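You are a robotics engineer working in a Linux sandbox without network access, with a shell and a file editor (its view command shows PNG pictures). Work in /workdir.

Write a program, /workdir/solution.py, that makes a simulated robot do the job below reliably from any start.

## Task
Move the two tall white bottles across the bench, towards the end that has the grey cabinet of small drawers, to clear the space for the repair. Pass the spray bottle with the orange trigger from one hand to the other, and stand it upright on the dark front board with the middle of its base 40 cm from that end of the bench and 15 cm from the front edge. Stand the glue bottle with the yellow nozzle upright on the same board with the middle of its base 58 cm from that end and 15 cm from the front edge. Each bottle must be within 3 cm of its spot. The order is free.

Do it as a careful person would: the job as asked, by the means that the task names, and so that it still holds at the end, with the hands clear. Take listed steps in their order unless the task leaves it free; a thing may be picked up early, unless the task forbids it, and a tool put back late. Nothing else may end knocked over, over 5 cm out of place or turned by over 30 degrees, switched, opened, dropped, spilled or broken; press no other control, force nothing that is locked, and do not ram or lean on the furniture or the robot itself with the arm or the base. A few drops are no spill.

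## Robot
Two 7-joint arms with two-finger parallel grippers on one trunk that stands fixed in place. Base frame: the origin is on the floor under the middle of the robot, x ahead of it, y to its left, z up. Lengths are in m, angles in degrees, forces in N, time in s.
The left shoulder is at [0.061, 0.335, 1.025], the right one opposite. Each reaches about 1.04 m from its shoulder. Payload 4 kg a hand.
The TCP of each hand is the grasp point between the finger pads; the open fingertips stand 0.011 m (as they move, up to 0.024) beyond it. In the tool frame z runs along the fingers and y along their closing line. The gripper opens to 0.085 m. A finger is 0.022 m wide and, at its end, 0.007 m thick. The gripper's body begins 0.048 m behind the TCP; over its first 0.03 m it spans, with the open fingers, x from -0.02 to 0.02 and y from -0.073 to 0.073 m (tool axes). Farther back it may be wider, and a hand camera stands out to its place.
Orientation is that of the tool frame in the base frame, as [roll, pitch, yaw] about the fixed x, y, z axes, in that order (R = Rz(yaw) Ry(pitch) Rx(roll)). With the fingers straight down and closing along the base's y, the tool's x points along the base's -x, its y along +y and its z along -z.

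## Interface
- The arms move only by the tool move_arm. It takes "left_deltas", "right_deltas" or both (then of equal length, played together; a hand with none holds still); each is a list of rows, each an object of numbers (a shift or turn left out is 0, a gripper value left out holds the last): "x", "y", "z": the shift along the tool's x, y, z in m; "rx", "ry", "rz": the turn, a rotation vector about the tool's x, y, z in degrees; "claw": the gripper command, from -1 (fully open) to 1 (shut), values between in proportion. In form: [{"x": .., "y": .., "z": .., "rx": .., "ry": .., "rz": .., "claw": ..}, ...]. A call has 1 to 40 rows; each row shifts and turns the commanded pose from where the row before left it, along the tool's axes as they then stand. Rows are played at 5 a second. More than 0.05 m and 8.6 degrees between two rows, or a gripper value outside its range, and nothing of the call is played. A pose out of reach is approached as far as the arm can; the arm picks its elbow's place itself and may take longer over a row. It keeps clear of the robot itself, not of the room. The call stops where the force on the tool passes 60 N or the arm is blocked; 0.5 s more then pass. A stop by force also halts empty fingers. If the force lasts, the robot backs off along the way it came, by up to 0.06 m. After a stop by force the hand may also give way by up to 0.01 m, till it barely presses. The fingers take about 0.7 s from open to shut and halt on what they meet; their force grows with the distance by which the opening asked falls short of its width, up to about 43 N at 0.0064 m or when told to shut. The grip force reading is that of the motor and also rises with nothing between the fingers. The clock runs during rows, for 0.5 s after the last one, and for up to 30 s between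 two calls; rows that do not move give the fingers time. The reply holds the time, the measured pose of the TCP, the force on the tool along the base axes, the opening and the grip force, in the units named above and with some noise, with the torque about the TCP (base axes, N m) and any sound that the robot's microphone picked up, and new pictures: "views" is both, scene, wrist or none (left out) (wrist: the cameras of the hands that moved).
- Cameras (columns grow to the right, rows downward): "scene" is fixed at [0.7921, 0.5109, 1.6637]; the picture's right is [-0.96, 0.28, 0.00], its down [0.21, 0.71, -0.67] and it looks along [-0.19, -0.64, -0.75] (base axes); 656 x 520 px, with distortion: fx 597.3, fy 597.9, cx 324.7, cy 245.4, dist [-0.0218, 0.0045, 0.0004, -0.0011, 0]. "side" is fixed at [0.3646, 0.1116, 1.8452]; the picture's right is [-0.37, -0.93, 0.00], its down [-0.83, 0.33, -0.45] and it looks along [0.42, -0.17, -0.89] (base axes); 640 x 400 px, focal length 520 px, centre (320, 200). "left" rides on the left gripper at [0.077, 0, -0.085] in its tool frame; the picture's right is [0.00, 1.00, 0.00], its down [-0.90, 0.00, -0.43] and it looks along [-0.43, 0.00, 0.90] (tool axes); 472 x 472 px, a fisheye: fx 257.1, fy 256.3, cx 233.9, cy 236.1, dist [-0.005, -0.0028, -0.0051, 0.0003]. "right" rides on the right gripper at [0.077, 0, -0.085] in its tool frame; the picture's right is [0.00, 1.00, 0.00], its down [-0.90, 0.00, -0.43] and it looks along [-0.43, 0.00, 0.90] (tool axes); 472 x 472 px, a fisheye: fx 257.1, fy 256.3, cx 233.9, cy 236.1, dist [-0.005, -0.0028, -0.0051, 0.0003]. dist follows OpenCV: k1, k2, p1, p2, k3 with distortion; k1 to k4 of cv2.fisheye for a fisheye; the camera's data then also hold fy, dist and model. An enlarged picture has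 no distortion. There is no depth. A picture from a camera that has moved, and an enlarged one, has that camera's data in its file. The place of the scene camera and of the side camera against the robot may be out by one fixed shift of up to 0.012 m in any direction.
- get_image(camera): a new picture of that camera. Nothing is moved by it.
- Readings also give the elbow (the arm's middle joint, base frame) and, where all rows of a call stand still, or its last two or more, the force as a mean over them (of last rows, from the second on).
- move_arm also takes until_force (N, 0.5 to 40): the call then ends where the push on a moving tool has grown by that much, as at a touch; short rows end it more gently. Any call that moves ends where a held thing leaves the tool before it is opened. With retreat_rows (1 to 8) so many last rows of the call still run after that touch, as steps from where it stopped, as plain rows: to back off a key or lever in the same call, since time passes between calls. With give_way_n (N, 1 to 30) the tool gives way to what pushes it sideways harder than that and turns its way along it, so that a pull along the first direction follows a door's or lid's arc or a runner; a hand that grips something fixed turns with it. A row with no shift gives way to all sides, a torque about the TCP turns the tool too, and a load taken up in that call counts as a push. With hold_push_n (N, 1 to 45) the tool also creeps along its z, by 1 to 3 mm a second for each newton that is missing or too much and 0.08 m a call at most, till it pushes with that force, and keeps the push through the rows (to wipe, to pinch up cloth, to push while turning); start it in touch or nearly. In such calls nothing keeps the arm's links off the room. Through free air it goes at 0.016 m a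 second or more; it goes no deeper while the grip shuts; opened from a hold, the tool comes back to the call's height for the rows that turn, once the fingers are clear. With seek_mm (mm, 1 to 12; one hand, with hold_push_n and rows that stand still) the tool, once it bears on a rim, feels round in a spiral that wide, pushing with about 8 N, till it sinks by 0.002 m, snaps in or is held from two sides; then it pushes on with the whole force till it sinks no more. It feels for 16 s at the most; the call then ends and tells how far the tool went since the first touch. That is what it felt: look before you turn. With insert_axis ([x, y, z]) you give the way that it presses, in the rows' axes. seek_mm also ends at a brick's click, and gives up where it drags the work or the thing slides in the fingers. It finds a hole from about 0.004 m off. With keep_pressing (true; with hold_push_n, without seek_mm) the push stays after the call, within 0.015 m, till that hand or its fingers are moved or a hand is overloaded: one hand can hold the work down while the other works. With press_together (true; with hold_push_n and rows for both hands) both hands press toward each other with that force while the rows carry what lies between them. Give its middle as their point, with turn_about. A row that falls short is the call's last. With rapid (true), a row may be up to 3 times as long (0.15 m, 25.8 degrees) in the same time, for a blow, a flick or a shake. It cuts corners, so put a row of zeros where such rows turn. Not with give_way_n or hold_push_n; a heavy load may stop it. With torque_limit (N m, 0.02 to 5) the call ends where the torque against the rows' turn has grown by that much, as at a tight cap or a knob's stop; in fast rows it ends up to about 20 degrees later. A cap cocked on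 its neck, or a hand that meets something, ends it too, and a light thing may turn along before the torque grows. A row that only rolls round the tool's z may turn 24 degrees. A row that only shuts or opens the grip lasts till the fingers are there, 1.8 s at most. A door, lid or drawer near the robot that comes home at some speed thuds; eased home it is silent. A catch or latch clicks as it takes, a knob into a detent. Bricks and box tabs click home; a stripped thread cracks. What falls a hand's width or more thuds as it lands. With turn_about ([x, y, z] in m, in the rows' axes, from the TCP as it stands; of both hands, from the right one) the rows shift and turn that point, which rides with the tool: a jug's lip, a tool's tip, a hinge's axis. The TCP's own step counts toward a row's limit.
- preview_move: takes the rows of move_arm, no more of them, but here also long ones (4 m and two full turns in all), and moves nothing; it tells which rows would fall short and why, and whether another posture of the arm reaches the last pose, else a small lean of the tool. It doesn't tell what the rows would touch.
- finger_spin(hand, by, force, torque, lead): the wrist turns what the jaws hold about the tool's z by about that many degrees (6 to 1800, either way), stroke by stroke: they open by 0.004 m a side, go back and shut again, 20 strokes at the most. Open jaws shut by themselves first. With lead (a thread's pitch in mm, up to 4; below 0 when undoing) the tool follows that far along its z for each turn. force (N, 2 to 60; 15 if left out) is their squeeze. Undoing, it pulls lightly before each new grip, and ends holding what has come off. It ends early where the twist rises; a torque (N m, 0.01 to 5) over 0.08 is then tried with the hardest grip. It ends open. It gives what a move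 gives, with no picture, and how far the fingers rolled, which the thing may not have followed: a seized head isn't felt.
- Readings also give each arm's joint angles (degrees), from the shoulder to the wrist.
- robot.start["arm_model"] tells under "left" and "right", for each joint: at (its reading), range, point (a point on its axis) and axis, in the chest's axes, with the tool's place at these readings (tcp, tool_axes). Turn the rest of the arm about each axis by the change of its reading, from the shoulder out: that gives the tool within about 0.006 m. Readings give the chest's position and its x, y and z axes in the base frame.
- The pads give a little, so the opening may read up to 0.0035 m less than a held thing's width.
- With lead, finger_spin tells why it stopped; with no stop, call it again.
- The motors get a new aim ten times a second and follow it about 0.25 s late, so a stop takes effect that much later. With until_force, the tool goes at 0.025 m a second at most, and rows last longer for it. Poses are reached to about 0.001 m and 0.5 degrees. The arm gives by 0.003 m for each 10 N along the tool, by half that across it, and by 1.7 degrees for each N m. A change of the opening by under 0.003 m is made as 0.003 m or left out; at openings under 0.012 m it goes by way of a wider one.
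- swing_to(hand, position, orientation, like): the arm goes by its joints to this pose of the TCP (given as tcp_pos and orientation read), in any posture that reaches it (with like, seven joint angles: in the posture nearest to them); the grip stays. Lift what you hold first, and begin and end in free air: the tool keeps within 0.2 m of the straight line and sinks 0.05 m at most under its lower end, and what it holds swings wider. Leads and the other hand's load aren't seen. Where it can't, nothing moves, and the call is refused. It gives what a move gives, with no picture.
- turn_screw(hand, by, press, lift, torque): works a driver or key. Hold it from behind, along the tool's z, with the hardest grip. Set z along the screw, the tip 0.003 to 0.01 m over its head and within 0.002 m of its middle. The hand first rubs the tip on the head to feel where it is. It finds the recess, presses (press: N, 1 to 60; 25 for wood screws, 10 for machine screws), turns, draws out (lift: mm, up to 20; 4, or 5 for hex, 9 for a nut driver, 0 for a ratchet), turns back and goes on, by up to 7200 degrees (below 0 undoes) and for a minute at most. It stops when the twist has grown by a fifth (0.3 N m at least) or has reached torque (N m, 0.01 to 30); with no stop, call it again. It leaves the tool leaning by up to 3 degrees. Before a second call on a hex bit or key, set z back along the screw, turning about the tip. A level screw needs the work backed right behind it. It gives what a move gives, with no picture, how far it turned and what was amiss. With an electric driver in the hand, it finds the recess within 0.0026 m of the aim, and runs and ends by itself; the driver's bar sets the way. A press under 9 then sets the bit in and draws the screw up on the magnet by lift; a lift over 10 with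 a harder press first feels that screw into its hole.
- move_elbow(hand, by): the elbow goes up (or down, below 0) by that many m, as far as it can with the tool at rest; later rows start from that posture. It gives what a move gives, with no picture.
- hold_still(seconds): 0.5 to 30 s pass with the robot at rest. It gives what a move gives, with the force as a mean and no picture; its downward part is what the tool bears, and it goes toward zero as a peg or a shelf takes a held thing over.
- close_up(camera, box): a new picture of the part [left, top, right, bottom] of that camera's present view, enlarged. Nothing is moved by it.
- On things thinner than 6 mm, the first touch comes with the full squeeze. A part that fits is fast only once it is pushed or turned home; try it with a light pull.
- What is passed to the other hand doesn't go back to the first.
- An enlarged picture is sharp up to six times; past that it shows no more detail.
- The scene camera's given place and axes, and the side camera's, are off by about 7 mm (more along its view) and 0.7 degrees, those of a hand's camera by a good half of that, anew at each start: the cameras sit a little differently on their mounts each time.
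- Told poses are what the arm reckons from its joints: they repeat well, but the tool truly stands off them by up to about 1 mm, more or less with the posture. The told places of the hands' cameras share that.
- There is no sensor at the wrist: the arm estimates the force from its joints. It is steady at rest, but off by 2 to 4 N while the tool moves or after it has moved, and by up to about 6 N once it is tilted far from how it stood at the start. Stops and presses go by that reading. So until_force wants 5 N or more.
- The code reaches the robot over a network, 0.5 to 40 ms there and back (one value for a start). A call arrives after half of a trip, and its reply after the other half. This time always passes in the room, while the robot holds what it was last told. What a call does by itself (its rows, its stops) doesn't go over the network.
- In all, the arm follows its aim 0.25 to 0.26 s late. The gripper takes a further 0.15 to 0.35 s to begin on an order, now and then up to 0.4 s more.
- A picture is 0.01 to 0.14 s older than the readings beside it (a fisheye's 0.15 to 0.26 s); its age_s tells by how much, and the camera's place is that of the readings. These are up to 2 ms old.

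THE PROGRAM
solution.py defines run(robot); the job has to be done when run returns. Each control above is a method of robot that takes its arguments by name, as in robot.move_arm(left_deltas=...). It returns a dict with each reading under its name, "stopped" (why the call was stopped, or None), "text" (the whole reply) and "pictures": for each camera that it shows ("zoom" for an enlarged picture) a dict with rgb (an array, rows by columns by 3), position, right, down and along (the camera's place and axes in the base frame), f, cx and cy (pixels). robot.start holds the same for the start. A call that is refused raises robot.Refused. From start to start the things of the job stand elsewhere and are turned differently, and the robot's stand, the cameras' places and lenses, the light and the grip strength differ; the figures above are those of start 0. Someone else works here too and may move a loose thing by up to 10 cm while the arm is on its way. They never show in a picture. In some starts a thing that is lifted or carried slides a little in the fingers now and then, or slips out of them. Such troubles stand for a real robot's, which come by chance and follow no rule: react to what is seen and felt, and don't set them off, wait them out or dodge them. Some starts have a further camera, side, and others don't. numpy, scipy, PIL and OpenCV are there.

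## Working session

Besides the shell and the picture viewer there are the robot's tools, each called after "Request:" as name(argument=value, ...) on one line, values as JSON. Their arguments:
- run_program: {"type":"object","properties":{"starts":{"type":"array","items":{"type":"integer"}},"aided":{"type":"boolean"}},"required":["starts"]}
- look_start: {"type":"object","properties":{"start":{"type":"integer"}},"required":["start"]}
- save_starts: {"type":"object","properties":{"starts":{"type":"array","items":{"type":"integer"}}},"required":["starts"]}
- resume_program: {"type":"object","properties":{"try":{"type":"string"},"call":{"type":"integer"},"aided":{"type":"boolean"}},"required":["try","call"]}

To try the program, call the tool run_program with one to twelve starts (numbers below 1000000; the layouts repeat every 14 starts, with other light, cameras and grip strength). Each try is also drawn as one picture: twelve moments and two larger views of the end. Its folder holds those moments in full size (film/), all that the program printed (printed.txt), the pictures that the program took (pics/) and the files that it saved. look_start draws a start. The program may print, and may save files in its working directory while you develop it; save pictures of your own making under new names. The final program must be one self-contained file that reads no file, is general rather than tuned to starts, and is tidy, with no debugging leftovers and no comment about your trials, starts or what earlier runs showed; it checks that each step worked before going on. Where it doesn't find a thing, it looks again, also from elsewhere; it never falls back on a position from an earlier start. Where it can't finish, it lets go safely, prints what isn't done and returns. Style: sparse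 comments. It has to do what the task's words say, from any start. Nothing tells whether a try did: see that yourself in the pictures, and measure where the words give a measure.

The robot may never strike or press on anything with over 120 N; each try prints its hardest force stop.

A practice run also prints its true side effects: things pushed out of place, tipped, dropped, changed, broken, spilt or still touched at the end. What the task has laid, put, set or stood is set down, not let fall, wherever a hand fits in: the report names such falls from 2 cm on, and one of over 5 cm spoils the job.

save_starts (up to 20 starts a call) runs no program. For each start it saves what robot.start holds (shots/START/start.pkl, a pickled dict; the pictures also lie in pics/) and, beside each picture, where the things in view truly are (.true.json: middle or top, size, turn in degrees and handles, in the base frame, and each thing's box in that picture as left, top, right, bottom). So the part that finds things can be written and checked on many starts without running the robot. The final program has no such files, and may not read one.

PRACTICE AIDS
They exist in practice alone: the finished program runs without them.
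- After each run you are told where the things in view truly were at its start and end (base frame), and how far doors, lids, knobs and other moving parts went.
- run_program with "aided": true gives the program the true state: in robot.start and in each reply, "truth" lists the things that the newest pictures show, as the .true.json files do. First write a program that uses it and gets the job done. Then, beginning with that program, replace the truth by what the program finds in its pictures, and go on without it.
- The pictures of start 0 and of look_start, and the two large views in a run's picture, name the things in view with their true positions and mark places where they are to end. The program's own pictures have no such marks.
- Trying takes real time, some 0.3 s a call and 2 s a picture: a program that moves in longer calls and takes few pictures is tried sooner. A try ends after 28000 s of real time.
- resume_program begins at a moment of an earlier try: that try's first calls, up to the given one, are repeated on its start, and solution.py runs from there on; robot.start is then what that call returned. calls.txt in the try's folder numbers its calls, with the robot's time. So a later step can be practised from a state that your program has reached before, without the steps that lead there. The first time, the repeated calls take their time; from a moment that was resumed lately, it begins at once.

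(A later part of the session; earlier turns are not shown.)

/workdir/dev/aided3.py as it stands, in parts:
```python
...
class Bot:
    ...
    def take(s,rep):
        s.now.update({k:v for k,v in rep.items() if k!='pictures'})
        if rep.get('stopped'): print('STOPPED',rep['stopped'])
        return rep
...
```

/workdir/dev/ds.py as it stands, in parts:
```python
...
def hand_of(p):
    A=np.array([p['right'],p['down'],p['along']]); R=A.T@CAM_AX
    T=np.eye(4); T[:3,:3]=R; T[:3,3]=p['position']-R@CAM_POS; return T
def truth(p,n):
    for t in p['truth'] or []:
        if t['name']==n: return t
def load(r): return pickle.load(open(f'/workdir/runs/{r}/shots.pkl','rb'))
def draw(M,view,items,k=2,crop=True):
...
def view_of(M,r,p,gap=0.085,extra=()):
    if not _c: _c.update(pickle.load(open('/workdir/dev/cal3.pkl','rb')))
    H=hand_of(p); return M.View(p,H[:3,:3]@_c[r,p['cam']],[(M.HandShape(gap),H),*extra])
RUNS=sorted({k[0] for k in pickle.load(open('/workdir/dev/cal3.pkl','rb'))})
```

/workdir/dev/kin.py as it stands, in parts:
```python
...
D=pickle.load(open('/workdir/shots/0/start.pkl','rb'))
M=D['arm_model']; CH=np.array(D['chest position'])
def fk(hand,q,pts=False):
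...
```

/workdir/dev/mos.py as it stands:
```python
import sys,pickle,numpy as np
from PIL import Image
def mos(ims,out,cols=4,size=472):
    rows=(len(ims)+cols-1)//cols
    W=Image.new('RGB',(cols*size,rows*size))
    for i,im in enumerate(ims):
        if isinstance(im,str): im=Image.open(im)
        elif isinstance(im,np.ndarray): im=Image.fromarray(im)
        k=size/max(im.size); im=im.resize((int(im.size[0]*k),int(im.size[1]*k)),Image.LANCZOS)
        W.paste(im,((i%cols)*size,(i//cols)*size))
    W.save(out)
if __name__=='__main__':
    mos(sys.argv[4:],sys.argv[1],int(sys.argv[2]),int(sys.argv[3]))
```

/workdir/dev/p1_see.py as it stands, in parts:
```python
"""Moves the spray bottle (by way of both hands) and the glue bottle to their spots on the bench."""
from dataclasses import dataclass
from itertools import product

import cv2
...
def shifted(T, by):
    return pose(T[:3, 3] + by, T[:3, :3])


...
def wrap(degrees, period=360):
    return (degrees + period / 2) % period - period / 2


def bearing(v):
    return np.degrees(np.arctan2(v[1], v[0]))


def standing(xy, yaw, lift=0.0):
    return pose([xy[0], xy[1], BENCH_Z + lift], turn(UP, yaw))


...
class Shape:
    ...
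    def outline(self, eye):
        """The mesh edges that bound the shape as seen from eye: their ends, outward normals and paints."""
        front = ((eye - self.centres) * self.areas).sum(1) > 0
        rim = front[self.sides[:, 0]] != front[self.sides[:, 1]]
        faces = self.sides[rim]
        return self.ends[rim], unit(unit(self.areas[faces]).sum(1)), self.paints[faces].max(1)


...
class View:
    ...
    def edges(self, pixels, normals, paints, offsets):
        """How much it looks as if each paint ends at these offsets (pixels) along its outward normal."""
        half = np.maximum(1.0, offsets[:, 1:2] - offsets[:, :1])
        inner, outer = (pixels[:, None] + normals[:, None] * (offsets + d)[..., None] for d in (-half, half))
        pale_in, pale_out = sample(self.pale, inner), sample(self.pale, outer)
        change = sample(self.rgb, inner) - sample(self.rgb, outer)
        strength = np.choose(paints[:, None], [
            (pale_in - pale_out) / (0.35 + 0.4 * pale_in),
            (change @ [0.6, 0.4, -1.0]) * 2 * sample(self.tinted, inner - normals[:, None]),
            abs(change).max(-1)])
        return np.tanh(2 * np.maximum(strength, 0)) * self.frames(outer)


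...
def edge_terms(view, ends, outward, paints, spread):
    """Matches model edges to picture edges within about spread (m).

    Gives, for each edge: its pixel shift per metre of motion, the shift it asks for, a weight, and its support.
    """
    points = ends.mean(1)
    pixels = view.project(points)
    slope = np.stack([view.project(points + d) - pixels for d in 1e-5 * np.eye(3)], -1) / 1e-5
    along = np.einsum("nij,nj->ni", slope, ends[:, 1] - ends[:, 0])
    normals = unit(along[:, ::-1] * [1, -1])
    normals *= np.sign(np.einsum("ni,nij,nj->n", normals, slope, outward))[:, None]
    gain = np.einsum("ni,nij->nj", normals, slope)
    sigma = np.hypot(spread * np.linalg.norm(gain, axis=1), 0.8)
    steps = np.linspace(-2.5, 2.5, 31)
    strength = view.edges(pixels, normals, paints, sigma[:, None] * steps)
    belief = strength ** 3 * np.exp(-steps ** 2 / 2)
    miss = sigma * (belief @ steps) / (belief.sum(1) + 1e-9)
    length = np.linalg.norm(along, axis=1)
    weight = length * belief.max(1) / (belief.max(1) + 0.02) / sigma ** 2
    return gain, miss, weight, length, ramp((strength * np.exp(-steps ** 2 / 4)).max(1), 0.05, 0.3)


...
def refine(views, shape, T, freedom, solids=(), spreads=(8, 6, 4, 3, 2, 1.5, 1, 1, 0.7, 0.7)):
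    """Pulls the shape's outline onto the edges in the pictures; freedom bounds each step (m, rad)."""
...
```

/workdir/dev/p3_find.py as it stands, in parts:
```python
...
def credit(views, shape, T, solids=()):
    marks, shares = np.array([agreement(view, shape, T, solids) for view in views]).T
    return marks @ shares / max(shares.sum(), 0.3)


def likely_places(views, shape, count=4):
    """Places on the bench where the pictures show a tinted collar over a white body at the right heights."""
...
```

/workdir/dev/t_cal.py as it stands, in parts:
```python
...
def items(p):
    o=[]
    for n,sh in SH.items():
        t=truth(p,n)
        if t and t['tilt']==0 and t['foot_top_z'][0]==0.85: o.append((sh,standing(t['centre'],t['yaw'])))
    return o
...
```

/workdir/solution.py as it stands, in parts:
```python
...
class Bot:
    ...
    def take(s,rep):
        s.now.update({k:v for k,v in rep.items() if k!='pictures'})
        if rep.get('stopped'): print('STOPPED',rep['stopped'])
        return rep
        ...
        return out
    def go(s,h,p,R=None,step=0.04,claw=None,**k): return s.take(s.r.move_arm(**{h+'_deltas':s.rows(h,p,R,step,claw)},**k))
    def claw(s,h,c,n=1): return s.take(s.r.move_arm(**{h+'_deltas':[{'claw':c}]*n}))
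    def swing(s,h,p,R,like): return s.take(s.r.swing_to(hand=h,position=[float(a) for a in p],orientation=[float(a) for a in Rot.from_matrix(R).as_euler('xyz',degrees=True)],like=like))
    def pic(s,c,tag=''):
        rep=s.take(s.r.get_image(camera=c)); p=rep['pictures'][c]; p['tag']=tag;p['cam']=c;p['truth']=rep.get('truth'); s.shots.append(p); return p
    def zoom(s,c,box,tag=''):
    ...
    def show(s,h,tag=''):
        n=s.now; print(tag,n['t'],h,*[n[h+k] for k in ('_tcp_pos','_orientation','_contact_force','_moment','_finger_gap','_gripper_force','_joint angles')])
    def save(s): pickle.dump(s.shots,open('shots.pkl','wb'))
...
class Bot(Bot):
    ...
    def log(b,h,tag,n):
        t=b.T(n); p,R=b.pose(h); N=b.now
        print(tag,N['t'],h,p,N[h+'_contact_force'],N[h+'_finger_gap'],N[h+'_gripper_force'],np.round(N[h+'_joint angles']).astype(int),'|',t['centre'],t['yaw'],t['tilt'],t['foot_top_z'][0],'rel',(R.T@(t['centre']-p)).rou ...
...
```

View /workdir/pics/corners.png

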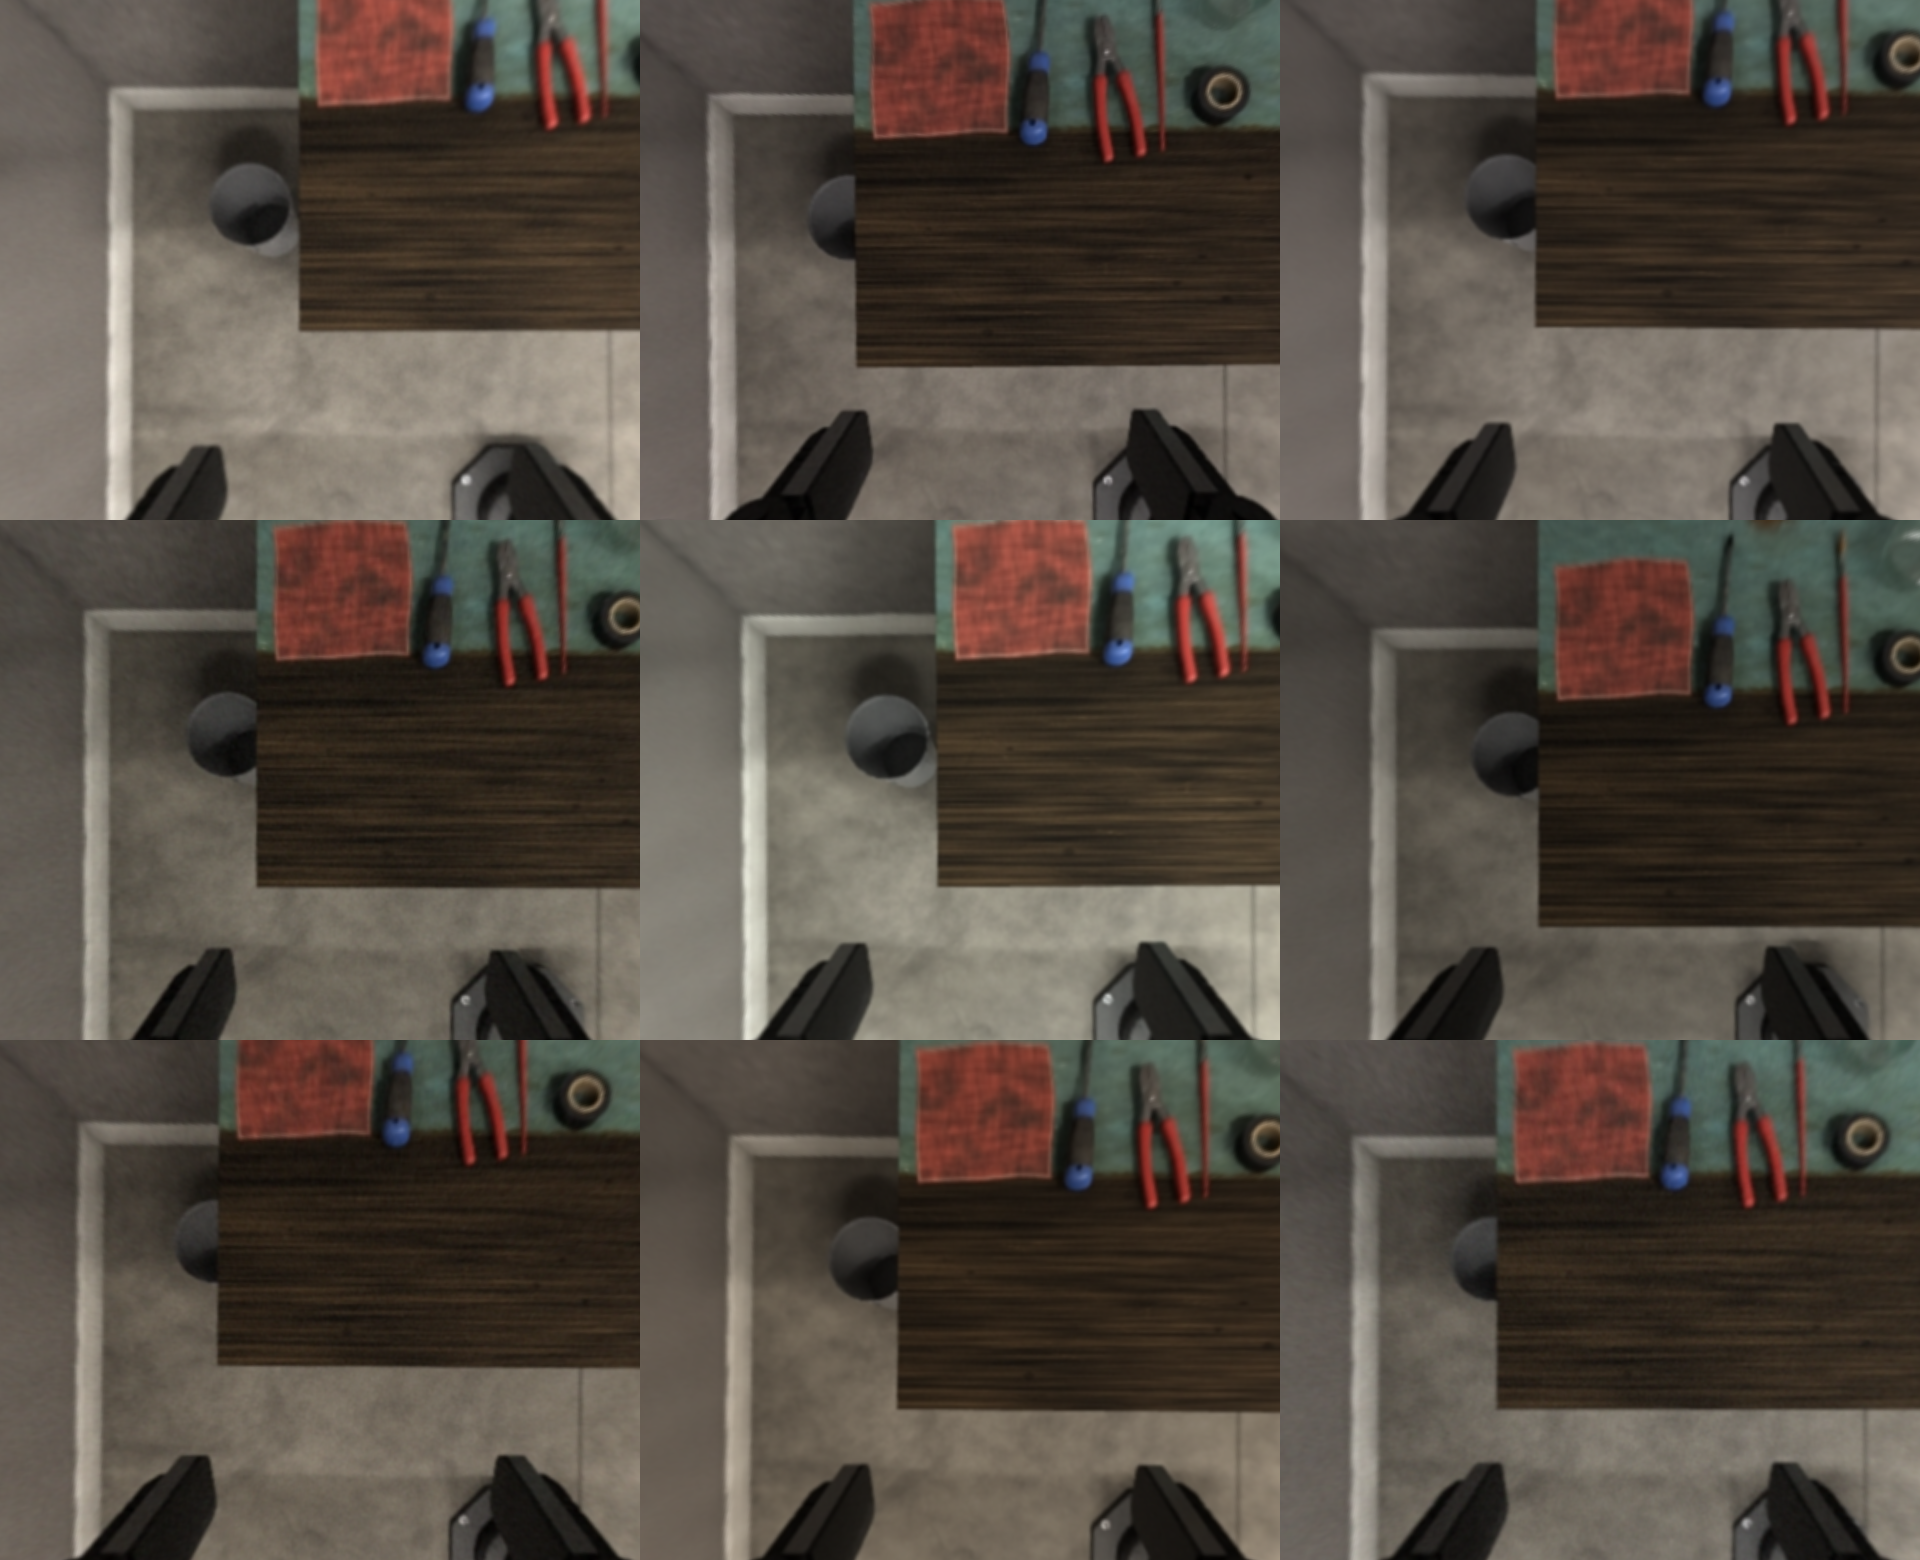

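```bash
cd /workdir/dev; cat > t_take.py <<'E'
from ds import *
import p3_find as M
from p3_find import *
ims=[]
for r in ('010_start1','010_start15','010_start17'):
    S=load(r)
    for k,gap in {('take14','left'):.085,('take7','left'):.085,('passed','left'):.056,('passed','right'):.085}.items():
        p=[p for p in S if (p['tag'],p['cam'])==k][0]; t=truth(p,'spray bottle')
        T0=standing(t['centre'],t['yaw'],t['foot_top_z'][0]-.85); v=view_of(M,r,p,gap); T=refine([v],SPRAY_SHAPE,T0,IN_HAND)
        ims.append(draw(M,v,[(SPRAY_SHAPE,T)],1,False))
cv2.imwrite('/workdir/pics/take.png',np.vstack([np.hstack(ims[i:i+4]) for i in (0,4,8)])[...,::-1])
E
python t_take.py
```

```text
(no output)
```

View /workdir/pics/take.png

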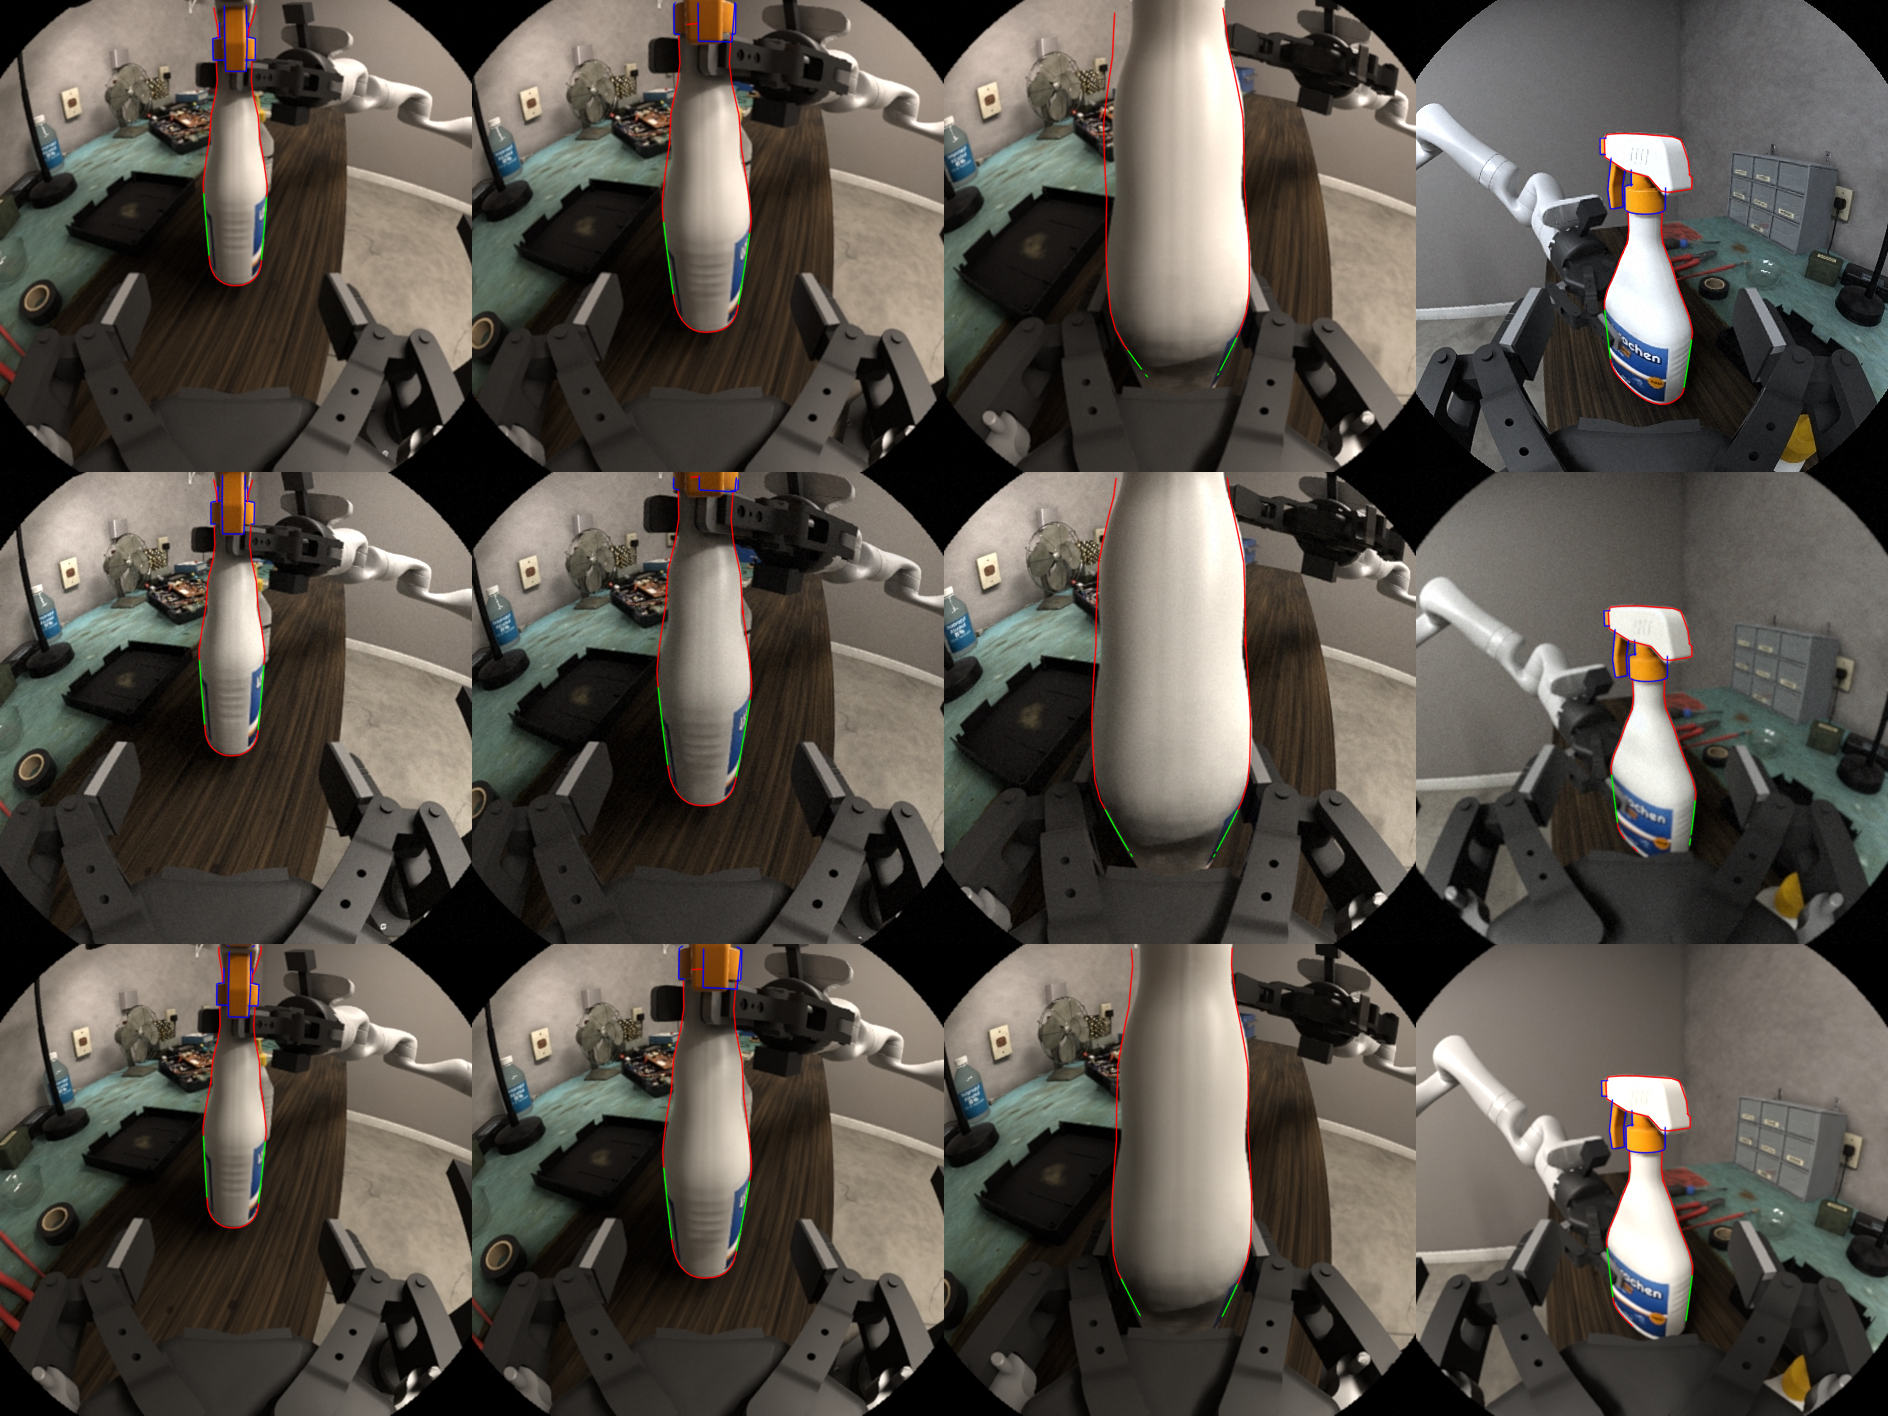

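```bash
cd /workdir/dev; python - <<'E'
from ds import *
import json
np.set_printoptions(precision=3)
s=pickle.load(open('/workdir/shots/0/start.pkl','rb'))
m=s['arm_model']['right']; print({k:v for k,v in m.items() if k!='joints'})
for j in m['joints']: print(j['range'],(np.array(j['point'])-m['tcp'])@np.array(m['tool_axes']).T)
seen={}
for r in RUNS[:1]:
  for p in load(r):
    for t in p['truth']: seen[t['name']]=t
top=seen['bench front board']['top']; o=np.array([top[0]-.14,top[1]+1.02,.85])
for n,t in seen.items():
    if 'centre' in t and abs(t['centre'][0]-o[0]-.2)<.35: print(n,np.array(t['centre'])-o,t.get('size'),t.get('yaw'),t.get('foot_top_z'))
print()
for n in range(20):
    seen={}
    for f in glob.glob(f'/workdir/shots/{n}/pics/*.true.json'):
        d=json.load(open(f)); d=d if isinstance(d,list) else d.get('things',d)
        for t in d: seen[t['name']]=t
    top=seen['bench front board']['top']; o=np.array([top[0]-.14,top[1]+1.02])
    print(n,o,*[(k[:4],np.array(seen[k]['centre'][:2])-[o[0],0],seen[k]['yaw']) for k in ('spray bottle','glue bottle') if k in seen])
E
cat > t_false.py <<'E'
from ds import *
import p3_find as M
from p3_find import *
SH={'spray bottle':SPRAY_SHAPE,'glue bottle':GLUE_SHAPE}
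rng=np.random.default_rng(0); F=[];G=[]
for r in RUNS[::2]:
    for p in load(r):
        if p['tag'] not in ('survey','spray16','spray8','glue15','glue8'): continue
        V=[view_of(M,r,p)]; it={n:standing(t['centre'],t['yaw']) for n in SH for t in [truth(p,n)] if t}
        for n,T0 in it.items():
            sol=[(SH[m],U) for m,U in it.items() if m!=n]; sh=SH[n]
            for pl in likely_places(V,sh,3):
                T=refine(V,sh,standing(pl,rng.uniform(0,360)),ON_BOARD,sol); d=np.linalg.norm((T-T0)[:3,3]); a=abs(wrap(bearing(T[:,0])-bearing(T0[:,0]),sh.period))
                if d>0.02 or a>20: F.append((round(credit(V,sh,T,sol),2),round(d,3),round(a),n,p['tag'],p['cam'],r))
            an=rng.uniform(0,7); d0=rng.uniform(.02,.06)
            T=refine(V,sh,shifted(T0,d0*np.array([np.cos(an),np.sin(an),0])),ON_BOARD,sol); d=np.linalg.norm((T-T0)[:3,3]);a=abs(wrap(bearing(T[:,0])-bearing(T0[:,0]),sh.period))
            if d>0.012: G.append((round(credit(V,sh,T,sol),2),round(d,3),round(a),n,p['tag'],p['cam'],r))
for L in F,G:
    print(len(L))
    for f in sorted(L)[::-1][:12]: print(*f)
E
python t_false.py
```

```text
{'at': [-28.93, 18.41, -66.33, 86.58, 16.86, 85.86, 142.52], 'range': [[-175.0, 175.0], [-126.0, 126.0], [-175.0, 175.0], [2.0, 145.0], [-175.0, 175.0], [-117.0, 117.0], [-175.0, 175.0]], 'point': [[0.06, -0.33, -0.1284], [0.0574, -0.3347, 0.0], [0.1125, -0.3724, 0.1996], [0.167, -0.3997, 0.4011], [0.3284, -0.2682, 0.3883], [0.4121, -0.2038, 0.3809], [0.4123, -0.2034, 0.2135]], 'axis': [[0.0, 0.0, 1.0], [0.4838, 0.8752, 0.0], [-0.2764, 0.1528, -0.9488], [-0.5663, 0.7717, 0.2893], [-0.7916, -0.6071, 0.07], [-0.6086, 0.7935, 0.0], [-0.0018, -0.0013, 1.0]], 'slides': [False, False, False, False, False, False, False], 'tcp': [0.4126, -0.2032, 0.0714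], 'tool_axes': [[-1.0, -0.0001, -0.0018], [-0.0001, 1.0, 0.0013], [0.0018, 0.0013, -1.0]]}
256
0.94 0.009 24 glue bottle spray8 right 010_start17
0.92 0.001 20 glue bottle spray8 right 009_start2
0.9 0.009 21 glue bottle spray16 right 010_start17
0.85 0.027 3 glue bottle survey left 009_start2
0.84 0.027 4 glue bottle survey left 009_start2
0.83 0.015 23 glue bottle survey right 010_start17
0.75 0.022 5 spray bottle survey right 010_start17
0.74 0.483 29 glue bottle survey left 010_start15
0.74 0.452 5 glue bottle survey left 009_start2
0.74 0.023 12 glue bottle spray16 right 010_start9
0.73 0.004 33 glue bottle spray16 right 009_start7
0.72 0.014 84 glue bottle survey left 010_start15
82
0.81 0.014 17 glue bottle survey right 010_start17
0.79 0.014 3 spray bottle survey right 010_start9
0.78 0.03 1 spray bottle survey left 009_start2
0.74 0.012 0 spray bottle survey right 009_start7
0.67 0.014 4 spray bottle glue15 right 010_start9
0.67 0.012 1 glue bottle survey left 010_start15
0.6 0.013 1 glue bottle survey left 009_start7
0.58 0.062 1 spray bottle survey left 009_start12
0.56 0.026 3 glue bottle survey left 010_start11
0.48 0.019 3 glue bottle survey left 009_start12
0.44 0.023 3 spray bottle survey right 010_start17
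0.37 0.087 28 spray bottle glue15 right 010_start11Traceback (most recent call last):
  File "<stdin>", line 6, in <module>
KeyError: 'joints'
```

```bash
cd /workdir/dev; python - <<'E'
from ds import *
import json
np.set_printoptions(precision=3)
seen={}
for r in RUNS[:1]:
  for p in load(r):
    for t in p['truth']: seen[t['name']]=t
top=seen['bench front board']['top']; o=np.array([top[0]-.14,top[1]+1.02,.85])
for n,t in seen.items():
    if 'centre' in t and abs(t['centre'][0]-o[0]-.2)<.3: print(n,np.array(t['centre'])-o,t.get('size'),t.get('yaw'),t.get('foot_top_z'))
print()
for n in range(20):
    seen={}
    for f in glob.glob(f'/workdir/shots/{n}/pics/*.true.json'):
        d=json.load(open(f)); d=d if isinstance(d,list) else d.get('things',d)
        for t in d: seen[t['name']]=t
    top=seen['bench front board']['top']; o=np.array([top[0]-.14,top[1]+1.02])
    print(n,o,*[(k[:4],np.array(seen[k]['centre'][:2])-[o[0],0],seen[k]['yaw']) for k in ('spray bottle','glue bottle') if k in seen])
E
```

```text
spray bottle [ 0.151 -0.4    0.135] [0.111, 0.058, 0.27] -55.0 [0.85, 1.12]
glue bottle [ 0.152 -0.58   0.087] [0.066, 0.042, 0.175] -40.0 [0.85, 1.025]
spray bottle trigger [ 0.13  -0.37   0.225] None None None
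left stick yoke [ 0.414 -1.071  0.044] None None None
toothbrush [ 0.42  -1.181  0.008] [0.186, 0.018, 0.016] -177.0 [0.849, 0.866]
left control stick [ 0.422 -1.074  0.013] None None None
new battery lead [ 0.358 -1.398  0.004] None None None
radio transmitter [ 0.448 -1.021  0.054] [0.194, 0.222, 0.055] -110.0 [0.848, 0.96]
old battery lead [ 0.385 -0.954  0.04 ] None None None
corroded battery plug [ 0.367 -0.93   0.037] [0.015, 0.008, 0.028] 63.0 [0.88, 0.895]
spares tray [ 0.35  -1.415  0.007] [0.11, 0.13, 0.014] -87.0 [0.85, 0.864]
amber screwdriver [ 0.417 -1.229  0.013] [0.158, 0.025, 0.025] -172.0 [0.85, 0.876]
new battery plug [ 0.386 -1.383  0.006] [0.015, 0.008, 0.028] -90.0 [0.852, 0.86]
old board plug [ 0.399 -0.96   0.037] [0.008, 0.006, 0.012] -110.0 [0.88, 0.893]
new board plug [ 0.389 -1.409  0.005] [0.008, 0.006, 0.012] -90.0 [0.852, 0.858]
corroded charge port [ 0.412 -0.919  0.037] [0.013, 0.014, 0.016] -110.0 [0.878, 0.897]
right stick yoke [ 0.452 -0.966  0.044] None None None
right control stick [ 0.46  -0.969  0.013] None None None
yellow toggle switch [ 0.463 -1.116  0.085] None None None
insulating tape [ 0.33  -0.45   0.009] [0.062, 0.062, 0.019] -90.0 [0.85, 0.869]
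transmitter back cover [ 0.338 -0.669  0.012] [0.19, 0.155, 0.025] 94.0 [0.85, 0.875]
pliers [ 0.342 -0.328  0.008] [0.173, 0.04, 0.016] 10.0 [0.848, 0.867]
art brush [ 0.38  -0.38   0.005] [0.225, 0.009, 0.01] 2.0 [0.85, 0.86]
glass dish [ 0.45  -0.46   0.018] [0.09, 0.088, 0.036] -90.0 [0.85, 0.886]
flat screwdriver [ 0.38  -0.23   0.015] [0.214, 0.034, 0.031] -5.0 [0.85, 0.881]
shop rag [ 0.373 -0.107  0.001] None None None

0 [0.64 0.63] ('spra', array([ 0.191, -0.32 ]), -90.0) ('glue', array([ 0.152, -0.18 ]), 43.0)
1 [0.64 0.73] ('spra', array([ 0.193, -0.224]), -90.0) ('glue', array([ 0.169, -0.065]), 50.0)
2 [0.64 0.68] ('spra', array([ 0.213, -0.274]), -90.0) ('glue', array([ 0.24 , -0.159]), 121.0)
3 [0.59 0.68] ('spra', array([ 0.136, -0.196]), -90.0) ('glue', array([ 0.17 , -0.086]), 148.0)
4 [0.59 0.68] ('spra', array([ 0.143, -0.34 ]), -90.0) ('glue', array([ 0.106, -0.097]), -137.0)
5 [0.59 0.68] ('spra', array([ 0.132, -0.357]), -90.0) ('glue', array([ 0.131, -0.123]), -122.0)
6 [0.54 0.68] ('spra', array([ 0.172, -0.397]), -90.0) ('glue', array([ 0.168, -0.124]), 50.0)
7 [0.59 0.63] ('spra', array([ 0.196, -0.453]), -90.0) ('glue', array([ 0.175, -0.175]), -86.0)
8 [0.59 0.68] ('spra', array([ 0.218, -0.399]), -90.0) ('glue', array([ 0.192, -0.127]), 88.0)
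9 [0.59 0.73] ('spra', array([ 0.165, -0.29 ]), -90.0) ('glue', array([ 0.155, -0.095]), -113.0)
10 [0.64 0.63] ('spra', array([ 0.213, -0.423]), -90.0) ('glue', array([ 0.225, -0.209]), -71.0)
11 [0.54 0.68] ('spra', array([ 0.178, -0.248]), -90.0) ('glue', array([ 0.155, -0.11 ]), 5.0)
12 [0.59 0.73] ('spra', array([ 0.141, -0.253]), -90.0) ('glue', array([ 0.145, -0.116]), -105.0)
13 [0.54 0.73] ('spra', array([ 0.173, -0.306]), -90.0) ('glue', array([ 0.139, -0.039]), -26.0)
14 [0.64 0.63] ('spra', array([ 0.191, -0.32 ]), -90.0) ('glue', array([ 0.152, -0.18 ]), 43.0)
15 [0.64 0.73] ('spra', array([ 0.193, -0.225]), -90.0) ('glue', array([ 0.169, -0.065]), 50.0)
16 [0.64 0.68] ('spra', array([ 0.213, -0.275]), -90.0) ('glue', array([ 0.24 , -0.159]), 121.0)
17 [0.59 0.68] ('spra', array([ 0.136, -0.196]), -90.0) ('glue', array([ 0.17 , -0.086]), 148.0)
18 [0.59 0.68] ('spra', array([ 0.143, -0.34 ]), -90.0) ('glue', array([ 0.106, -0.097]), -137.0)
19 [0.59 0.68] ('spra', array([ 0.132, -0.357]), -90.0) ('glue', array([ 0.131, -0.123]), -122.0)
```

```bash
cd /workdir/dev; cat > final.py <<'E'
"""Moves the spray bottle (by way of both hands) and the glue bottle to their spots on the bench.

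The bottles are found and followed by fitting their outlines to the pictures of the hand cameras.
"""
from dataclasses import dataclass
from itertools import product

import cv2
import numpy as np
from scipy.spatial import cKDTree
from scipy.spatial.transform import Rotation

BENCH_Z = 0.85
SPRAY_SPOT, GLUE_SPOT = (0.15, -0.40, 0), (0.15, -0.58, 0)  # from the front corner at the cabinet's end
SPOT_TOLERANCE = 0.018
FREE_DEPTH = 0.19  # tools and parts lie along the back of the board
CARRY_LIFT = 0.025
STAND_OFFS = (0.15, 0.075, 0.0)
WITHDRAWAL = 0.12
FAST, SLOW, CREEP = 0.2, 0.06, 0.012
OPEN, SHUT = -1, 1
UP = np.array([0.0, 0.0, 1.0])
WHITE, TINTED, LABEL = 0, 1, 2


class Trouble(Exception):
    """A step did not work."""


class NoWay(Trouble):
    """No clear and reachable way to do a step was found."""


# ---------------------------------------------------------------- poses (4 x 4 matrices)

def pose(position=(0, 0, 0), rotation=np.eye(3)):
    T = np.eye(4)
    T[:3, :3], T[:3, 3] = rotation, position
    return T


def inverse(T):
    return pose(-T[:3, :3].T @ T[:3, 3], T[:3, :3].T)


def apply(T, points):
    return np.asarray(points) @ T[:3, :3].T + T[:3, 3]


def shifted(T, by):
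    return pose(T[:3, 3] + by, T[:3, :3])


def backed(T, by):
    return shifted(T, -by * T[:3, 2])


def turn(vector):
    return Rotation.from_rotvec(vector, degrees=True).as_matrix()


def turn_between(A, B):
    return Rotation.from_matrix(A[:3, :3].T @ B[:3, :3]).as_rotvec(degrees=True)


def apart(A, B):
    return np.linalg.norm(B[:3, 3] - A[:3, 3])


def steps_between(A, B, metres, degrees):
    return int(max(apart(A, B) / metres, np.linalg.norm(turn_between(A, B)) / degrees)) + 1


def between(A, B, part):
    return pose(A[:3, 3] + part * (B - A)[:3, 3], A[:3, :3] @ turn(part * turn_between(A, B)))


def divided(way, metres=0.02, degrees=6):
    return [between(A, B, part) for A, B in zip(way, way[1:])
            for part in np.linspace(0, 1, steps_between(A, B, metres, degrees) + 1)[1:]]


def aimed(position, yaw, pitch):
    """A hand pointing along yaw and downward by pitch, with its camera on top."""
    return pose(position, turn(yaw * UP) @ turn([0, pitch, 0]) @ [[0, 0, 1], [0, -1, 0], [1, 0, 0]])


def standing(place, yaw, lift=0.0):
    return pose([place[0], place[1], BENCH_Z + lift], turn(yaw * UP))


def bearing(vector):
    return np.degrees(np.arctan2(vector[1], vector[0]))


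def tilt(T):
    return np.degrees(np.arccos(np.clip(T[2, 2], -1, 1)))


def unit(v):
    return v / (np.linalg.norm(v, axis=-1, keepdims=True) + 1e-12)


def ramp(x, low, high):
    return np.clip((x - low) / (high - low), 0, 1)


# ---------------------------------------------------------------- shapes

class BottleShape:
    """Stacks of rounded rings: (height, offset, half length, half thickness, squareness), in mm.

    The frame has its origin in the middle of the base, z up and x along the long side.
    """

    def __init__(self, parts, label, tinted_at, white_at, period):
        self.parts = [np.array(rings) * [1e-3, 1e-3, 1e-3, 1e-3, 1] for _, rings in parts]
        self.tinted_at, self.white_at = np.outer(tinted_at, UP) / 1000, np.outer(white_at, UP) / 1000
        self.period = period
        centres, areas, paints, ends, sides = [], [], [], [], []
        for (paint, _), rings in zip(parts, self.parts):
            a = self._mesh(rings)
            b = np.roll(a, -1, 1)
            centre = (a[:-1] + a[1:] + b[:-1] + b[1:]) / 4
            face = sum(map(len, centres)) + np.arange(centre.size // 3).reshape(centre.shape[:2])
            centres.append(centre.reshape(-1, 3))
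            areas.append(np.cross(b[1:] - a[:-1], a[1:] - b[:-1]).reshape(-1, 3) / 2)
            paints.append(np.full(face.size, paint))
            ends += [np.stack(pair, -2).reshape(-1, 2, 3) for pair in ((a[:-1], a[1:]), (a[1:-1], b[1:-1]))]
            sides += [np.dstack(pair).reshape(-1, 2) for pair in ((face, np.roll(face, 1, 1)), (face[:-1], face[1:]))]
        self.centres, self.areas, self.paints, self.ends, self.sides = map(
            np.concatenate, (centres, areas, paints, ends, sides))
        low, high, half_width = np.array(label) / 1000
        x, _, z = self.centres.T
        self.paints[(z > low) & (z < high) & (abs(x) < half_width)] = LABEL
        self.middle = UP * z.max() / 2
        self.cloud = self.centres[::7]
        self.tree = cKDTree(self.cloud)

    @staticmethod
    def _mesh(rings):
        rows = [np.linspace(a, b, int((b[0] - a[0]) / 0.007) + 1, endpoint=False) for a, b in zip(rings, rings[1:])]
        shrink = np.array([[1, 1, k, k, 1] for k in (0.01, 0.5)])
        rows = np.vstack([rings[0] * shrink, *rows, rings[-1], rings[-1] * shrink[::-1]])
        z, offset, a, b, power = rows.T[..., None]
        angle = np.linspace(0, 2 * np.pi, 40, endpoint=False)
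        c, s = np.cos(angle), np.sin(angle)
        r = (abs(c) ** power + abs(s) ** power) ** (-1 / power)
        return np.dstack(np.broadcast_arrays(offset + a * r * c, b * r * s, z))

    def contains(self, points):
        inside = np.zeros(points.shape[:-1], bool)
        height, side = points[..., 2], abs(points[..., 1])
        for rings in self.parts:
            near = (height > rings[0, 0]) & (height < rings[-1, 0]) & (side < rings[:, 3].max())
            x, y, z = points[near].T
            offset, a, b, power = (np.interp(z, rings[:, 0], column) for column in rings.T[1:])
            inside[near] |= abs((x - offset) / a) ** power + abs(y / b) ** power < 1
        return inside

    def distance(self, points):
        return self.tree.query(points, distance_upper_bound=0.06)[0].min()

    def outline(self, eye):
        """The mesh edges that bound the shape as seen from eye: their ends, outward normals and paints."""
        front = ((eye - self.centres) * self.areas).sum(1) > 0
        rim = front[self.sides[:, 0]] != front[self.sides[:, 1]]
        faces = self.sides[rim]
        return self.ends[rim], unit(unit(self.areas[faces]).sum(1)), self.paints[faces].max(1)


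SPRAY_SHAPE = BottleShape([  # body, collar, head, nozzle, trigger
    (WHITE, [(0, 0, 48.7, 25, 2.6), (7.5, 0, 53.7, 29.6, 2.5), (100, 0, 53.6, 29, 2.5), (117, 0, 48, 26, 2.4),
             (139.5, 0, 35.8, 21.5, 2.3), (160, 0, 24.5, 18.5, 2.2), (178, 0, 15.2, 15, 2), (190, 0, 13.5, 13.5, 2),
             (212, 0, 14, 14, 2)]),
    (TINTED, [(208, 0, 16.3, 16.3, 2), (226, 0, 16.2, 16.2, 2), (227, 0, 11, 11, 2), (240, 0, 11, 11, 2)]),
    (WHITE, [(229, 34.3, 4.5, 13, 5), (237, 27.4, 12.4, 13, 5), (239, 12.6, 26, 13, 5), (249, -4.2, 41, 14, 5),
             (264, -8, 37.3, 14, 5), (266, -11.7, 33, 13, 5), (269, -31, 12.3, 10.6, 5)]),
    (TINTED, [(251, -50, 8, 8, 5), (266, -50, 8, 8, 5)]),
    (TINTED, [(201, -41.4, 2.6, 6.5, 4), (218, -43.4, 3.8, 6.8, 4), (248, -36, 4.5, 6.8, 4)]),
], label=(12, 92, 50), tinted_at=(212, 221), white_at=(110, 135, 160, 190, 256), period=360)

GLUE_SHAPE = BottleShape([  # body, cap with nozzle
    (WHITE, [(0, 0, 29, 17.5, 3), (5.5, 0, 33, 21, 2.9), (92, 0, 32.3, 21, 2.9), (101.5, 0, 30, 19.4, 2.8),
             (116, 0, 19.8, 15.7, 2.3), (127, 0, 13.7, 13.7, 2), (134, 0, 13.7, 13.7, 2)]),
    (TINTED, [(132, 0, 14.5, 14.5, 2), (147, 0, 14.5, 14.5, 2), (149, 0, 7.6, 7.6, 2), (174, 0, 3.2, 3.2, 2)]),
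], label=(12, 76, 30), tinted_at=(139, 153), white_at=(85, 100, 112), period=180)


class HandShape:
    """The hand as boxes (low corner, high corner) in the tool frame."""

    BODY = np.array([[(-20, -73, -95), (20, 73, -48)], [(-40, -40, -330), (40, 40, -95)],
                     [(0, -25, -150), (100, 25, -88)], [(0, -48, -175), (75, 48, -140)],
                     [(-56, -20, -124), (0, 20, -86)]]) / 1000

    def __init__(self, gap):
        y, tip = gap / 2, 0.024 - 0.013 * (gap / 0.085) ** 2
        finger = np.array([[(-0.012, y, tip - 0.045), (0.012, y + 0.014, tip)],
                           [(-0.02, y, -0.06), (0.02, y + 0.032, tip - 0.04)]])
        self.boxes = np.concatenate([self.BODY, finger, np.sort(finger * [1, -1, 1], 1)])

    def _distances(self, points):
        p = points[:, None]
        return np.linalg.norm(p - np.clip(p, self.boxes[:, 0], self.boxes[:, 1]), axis=2).min(1)

    def contains(self, points):
        inside = (points[..., 2] < 0.025) & (abs(points[..., 1]) < 0.075) & (abs(points[..., 0]) < 0.1)
        inside[inside] = self._distances(points[inside]) == 0
        return inside

    def distance(self, points):
        return self._distances(points).min()


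def finger_outline():
    """Short pieces of the open gripper's inner outline, as its camera sees it, in the tool frame."""
    pad = np.array([(9.5, 48.6, 10.5), (9, 42.6, 10.5), (-11, 42.6, 10.5), (-11, 42.6, -26.5)])
    palm = np.array([(4.5, 16.4, -48.7), (4.5, 16.4, -45.7), (4.5, 9, -45.7), (4.5, 0, -47.9)])
    cuts = [np.linspace(a, b, 2 + int(np.linalg.norm(b - a) / step)) / 1000
            for line, step in ((pad, 3), (palm, 1)) for a, b in zip(line, line[1:])]
    half = np.concatenate([np.stack([cut[:-1], cut[1:]], 1) for cut in cuts])
    return np.concatenate([half, half[:, ::-1] * [1, -1, 1]])


# ---------------------------------------------------------------- pictures

def sample(image, pixels):
    flat = pixels.reshape(-1, 2).astype(np.float32)
    grid = np.resize(flat, (len(flat) // 1000 + 1, 1000, 2))
    values = cv2.remap(image, grid, None, cv2.INTER_LINEAR)
    return values.reshape(-1, *image.shape[2:])[:len(flat)].reshape(pixels.shape[:-1] + image.shape[2:])


class View:
    """A hand camera's fisheye picture; solids are the (shape, pose) pairs that may hide something in it."""

    def __init__(self, picture, offset=0.0, solids=()):
        self.picture, self.solids = picture, solids
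        self.eye = np.asarray(picture["position"], float) + offset
        self.axes = np.array([picture["right"], picture["down"], picture["along"]], float)
        self.rgb = cv2.GaussianBlur(np.asarray(picture["rgb"], np.float32) / 255, (0, 0), 0.6)
        hue, saturation, value = cv2.split(cv2.cvtColor(self.rgb, cv2.COLOR_RGB2HSV))
        self.pale = self.rgb.min(2)
        self.white = ramp(saturation, 0.45, 0.3) * ramp(self.pale, 0.15, 0.3)
        self.tinted = ramp(hue, 18, 25) * ramp(hue, 72, 62) * ramp(saturation, 0.45, 0.62) * ramp(value, 0.24, 0.4)

    def project(self, points):
        x, y, z = np.moveaxis((points - self.eye) @ self.axes.T, -1, 0)
        lens, r = self.picture, np.hypot(x, y) + 1e-9
        angle = np.arctan2(r, z)
        scale = angle * np.polyval([*lens["dist"][3::-1], 1], angle ** 2) / r
        pixels = np.stack([lens["cx"] + lens["f"] * x * scale, lens["cy"] + lens["fy"] * y * scale], -1)
        return np.where(angle[..., None] < 1.04, pixels, -1e4)

    def frames(self, pixels):
        return ((pixels > 1) & (pixels < np.array(self.pale.shape[::-1]) - 2)).all(-1)

    def sees(self, points, solids):
        seen = self.frames(self.project(points))
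        rays = self.eye - points[seen]
        steps = np.minimum(0.002 + 0.5 * np.linspace(0, 1, 40) ** 2, np.linalg.norm(rays, axis=1)[:, None] - 0.03)
        probes = points[seen][:, None] + unit(rays)[:, None] * steps[..., None]
        hidden = np.zeros(len(rays), bool)
        for shape, T in [*self.solids, *solids]:
            hidden |= shape.contains(apply(inverse(T), probes)).any(1)
        seen[seen] = ~hidden
        return seen

    def outline(self, shape, T, solids):
        ends, outward, paints = shape.outline(apply(inverse(T), self.eye))
        ends, outward = apply(T, ends), outward @ T[:3, :3].T
        seen = self.sees(ends.mean(1) + 0.001 * outward, [(shape, T), *solids])
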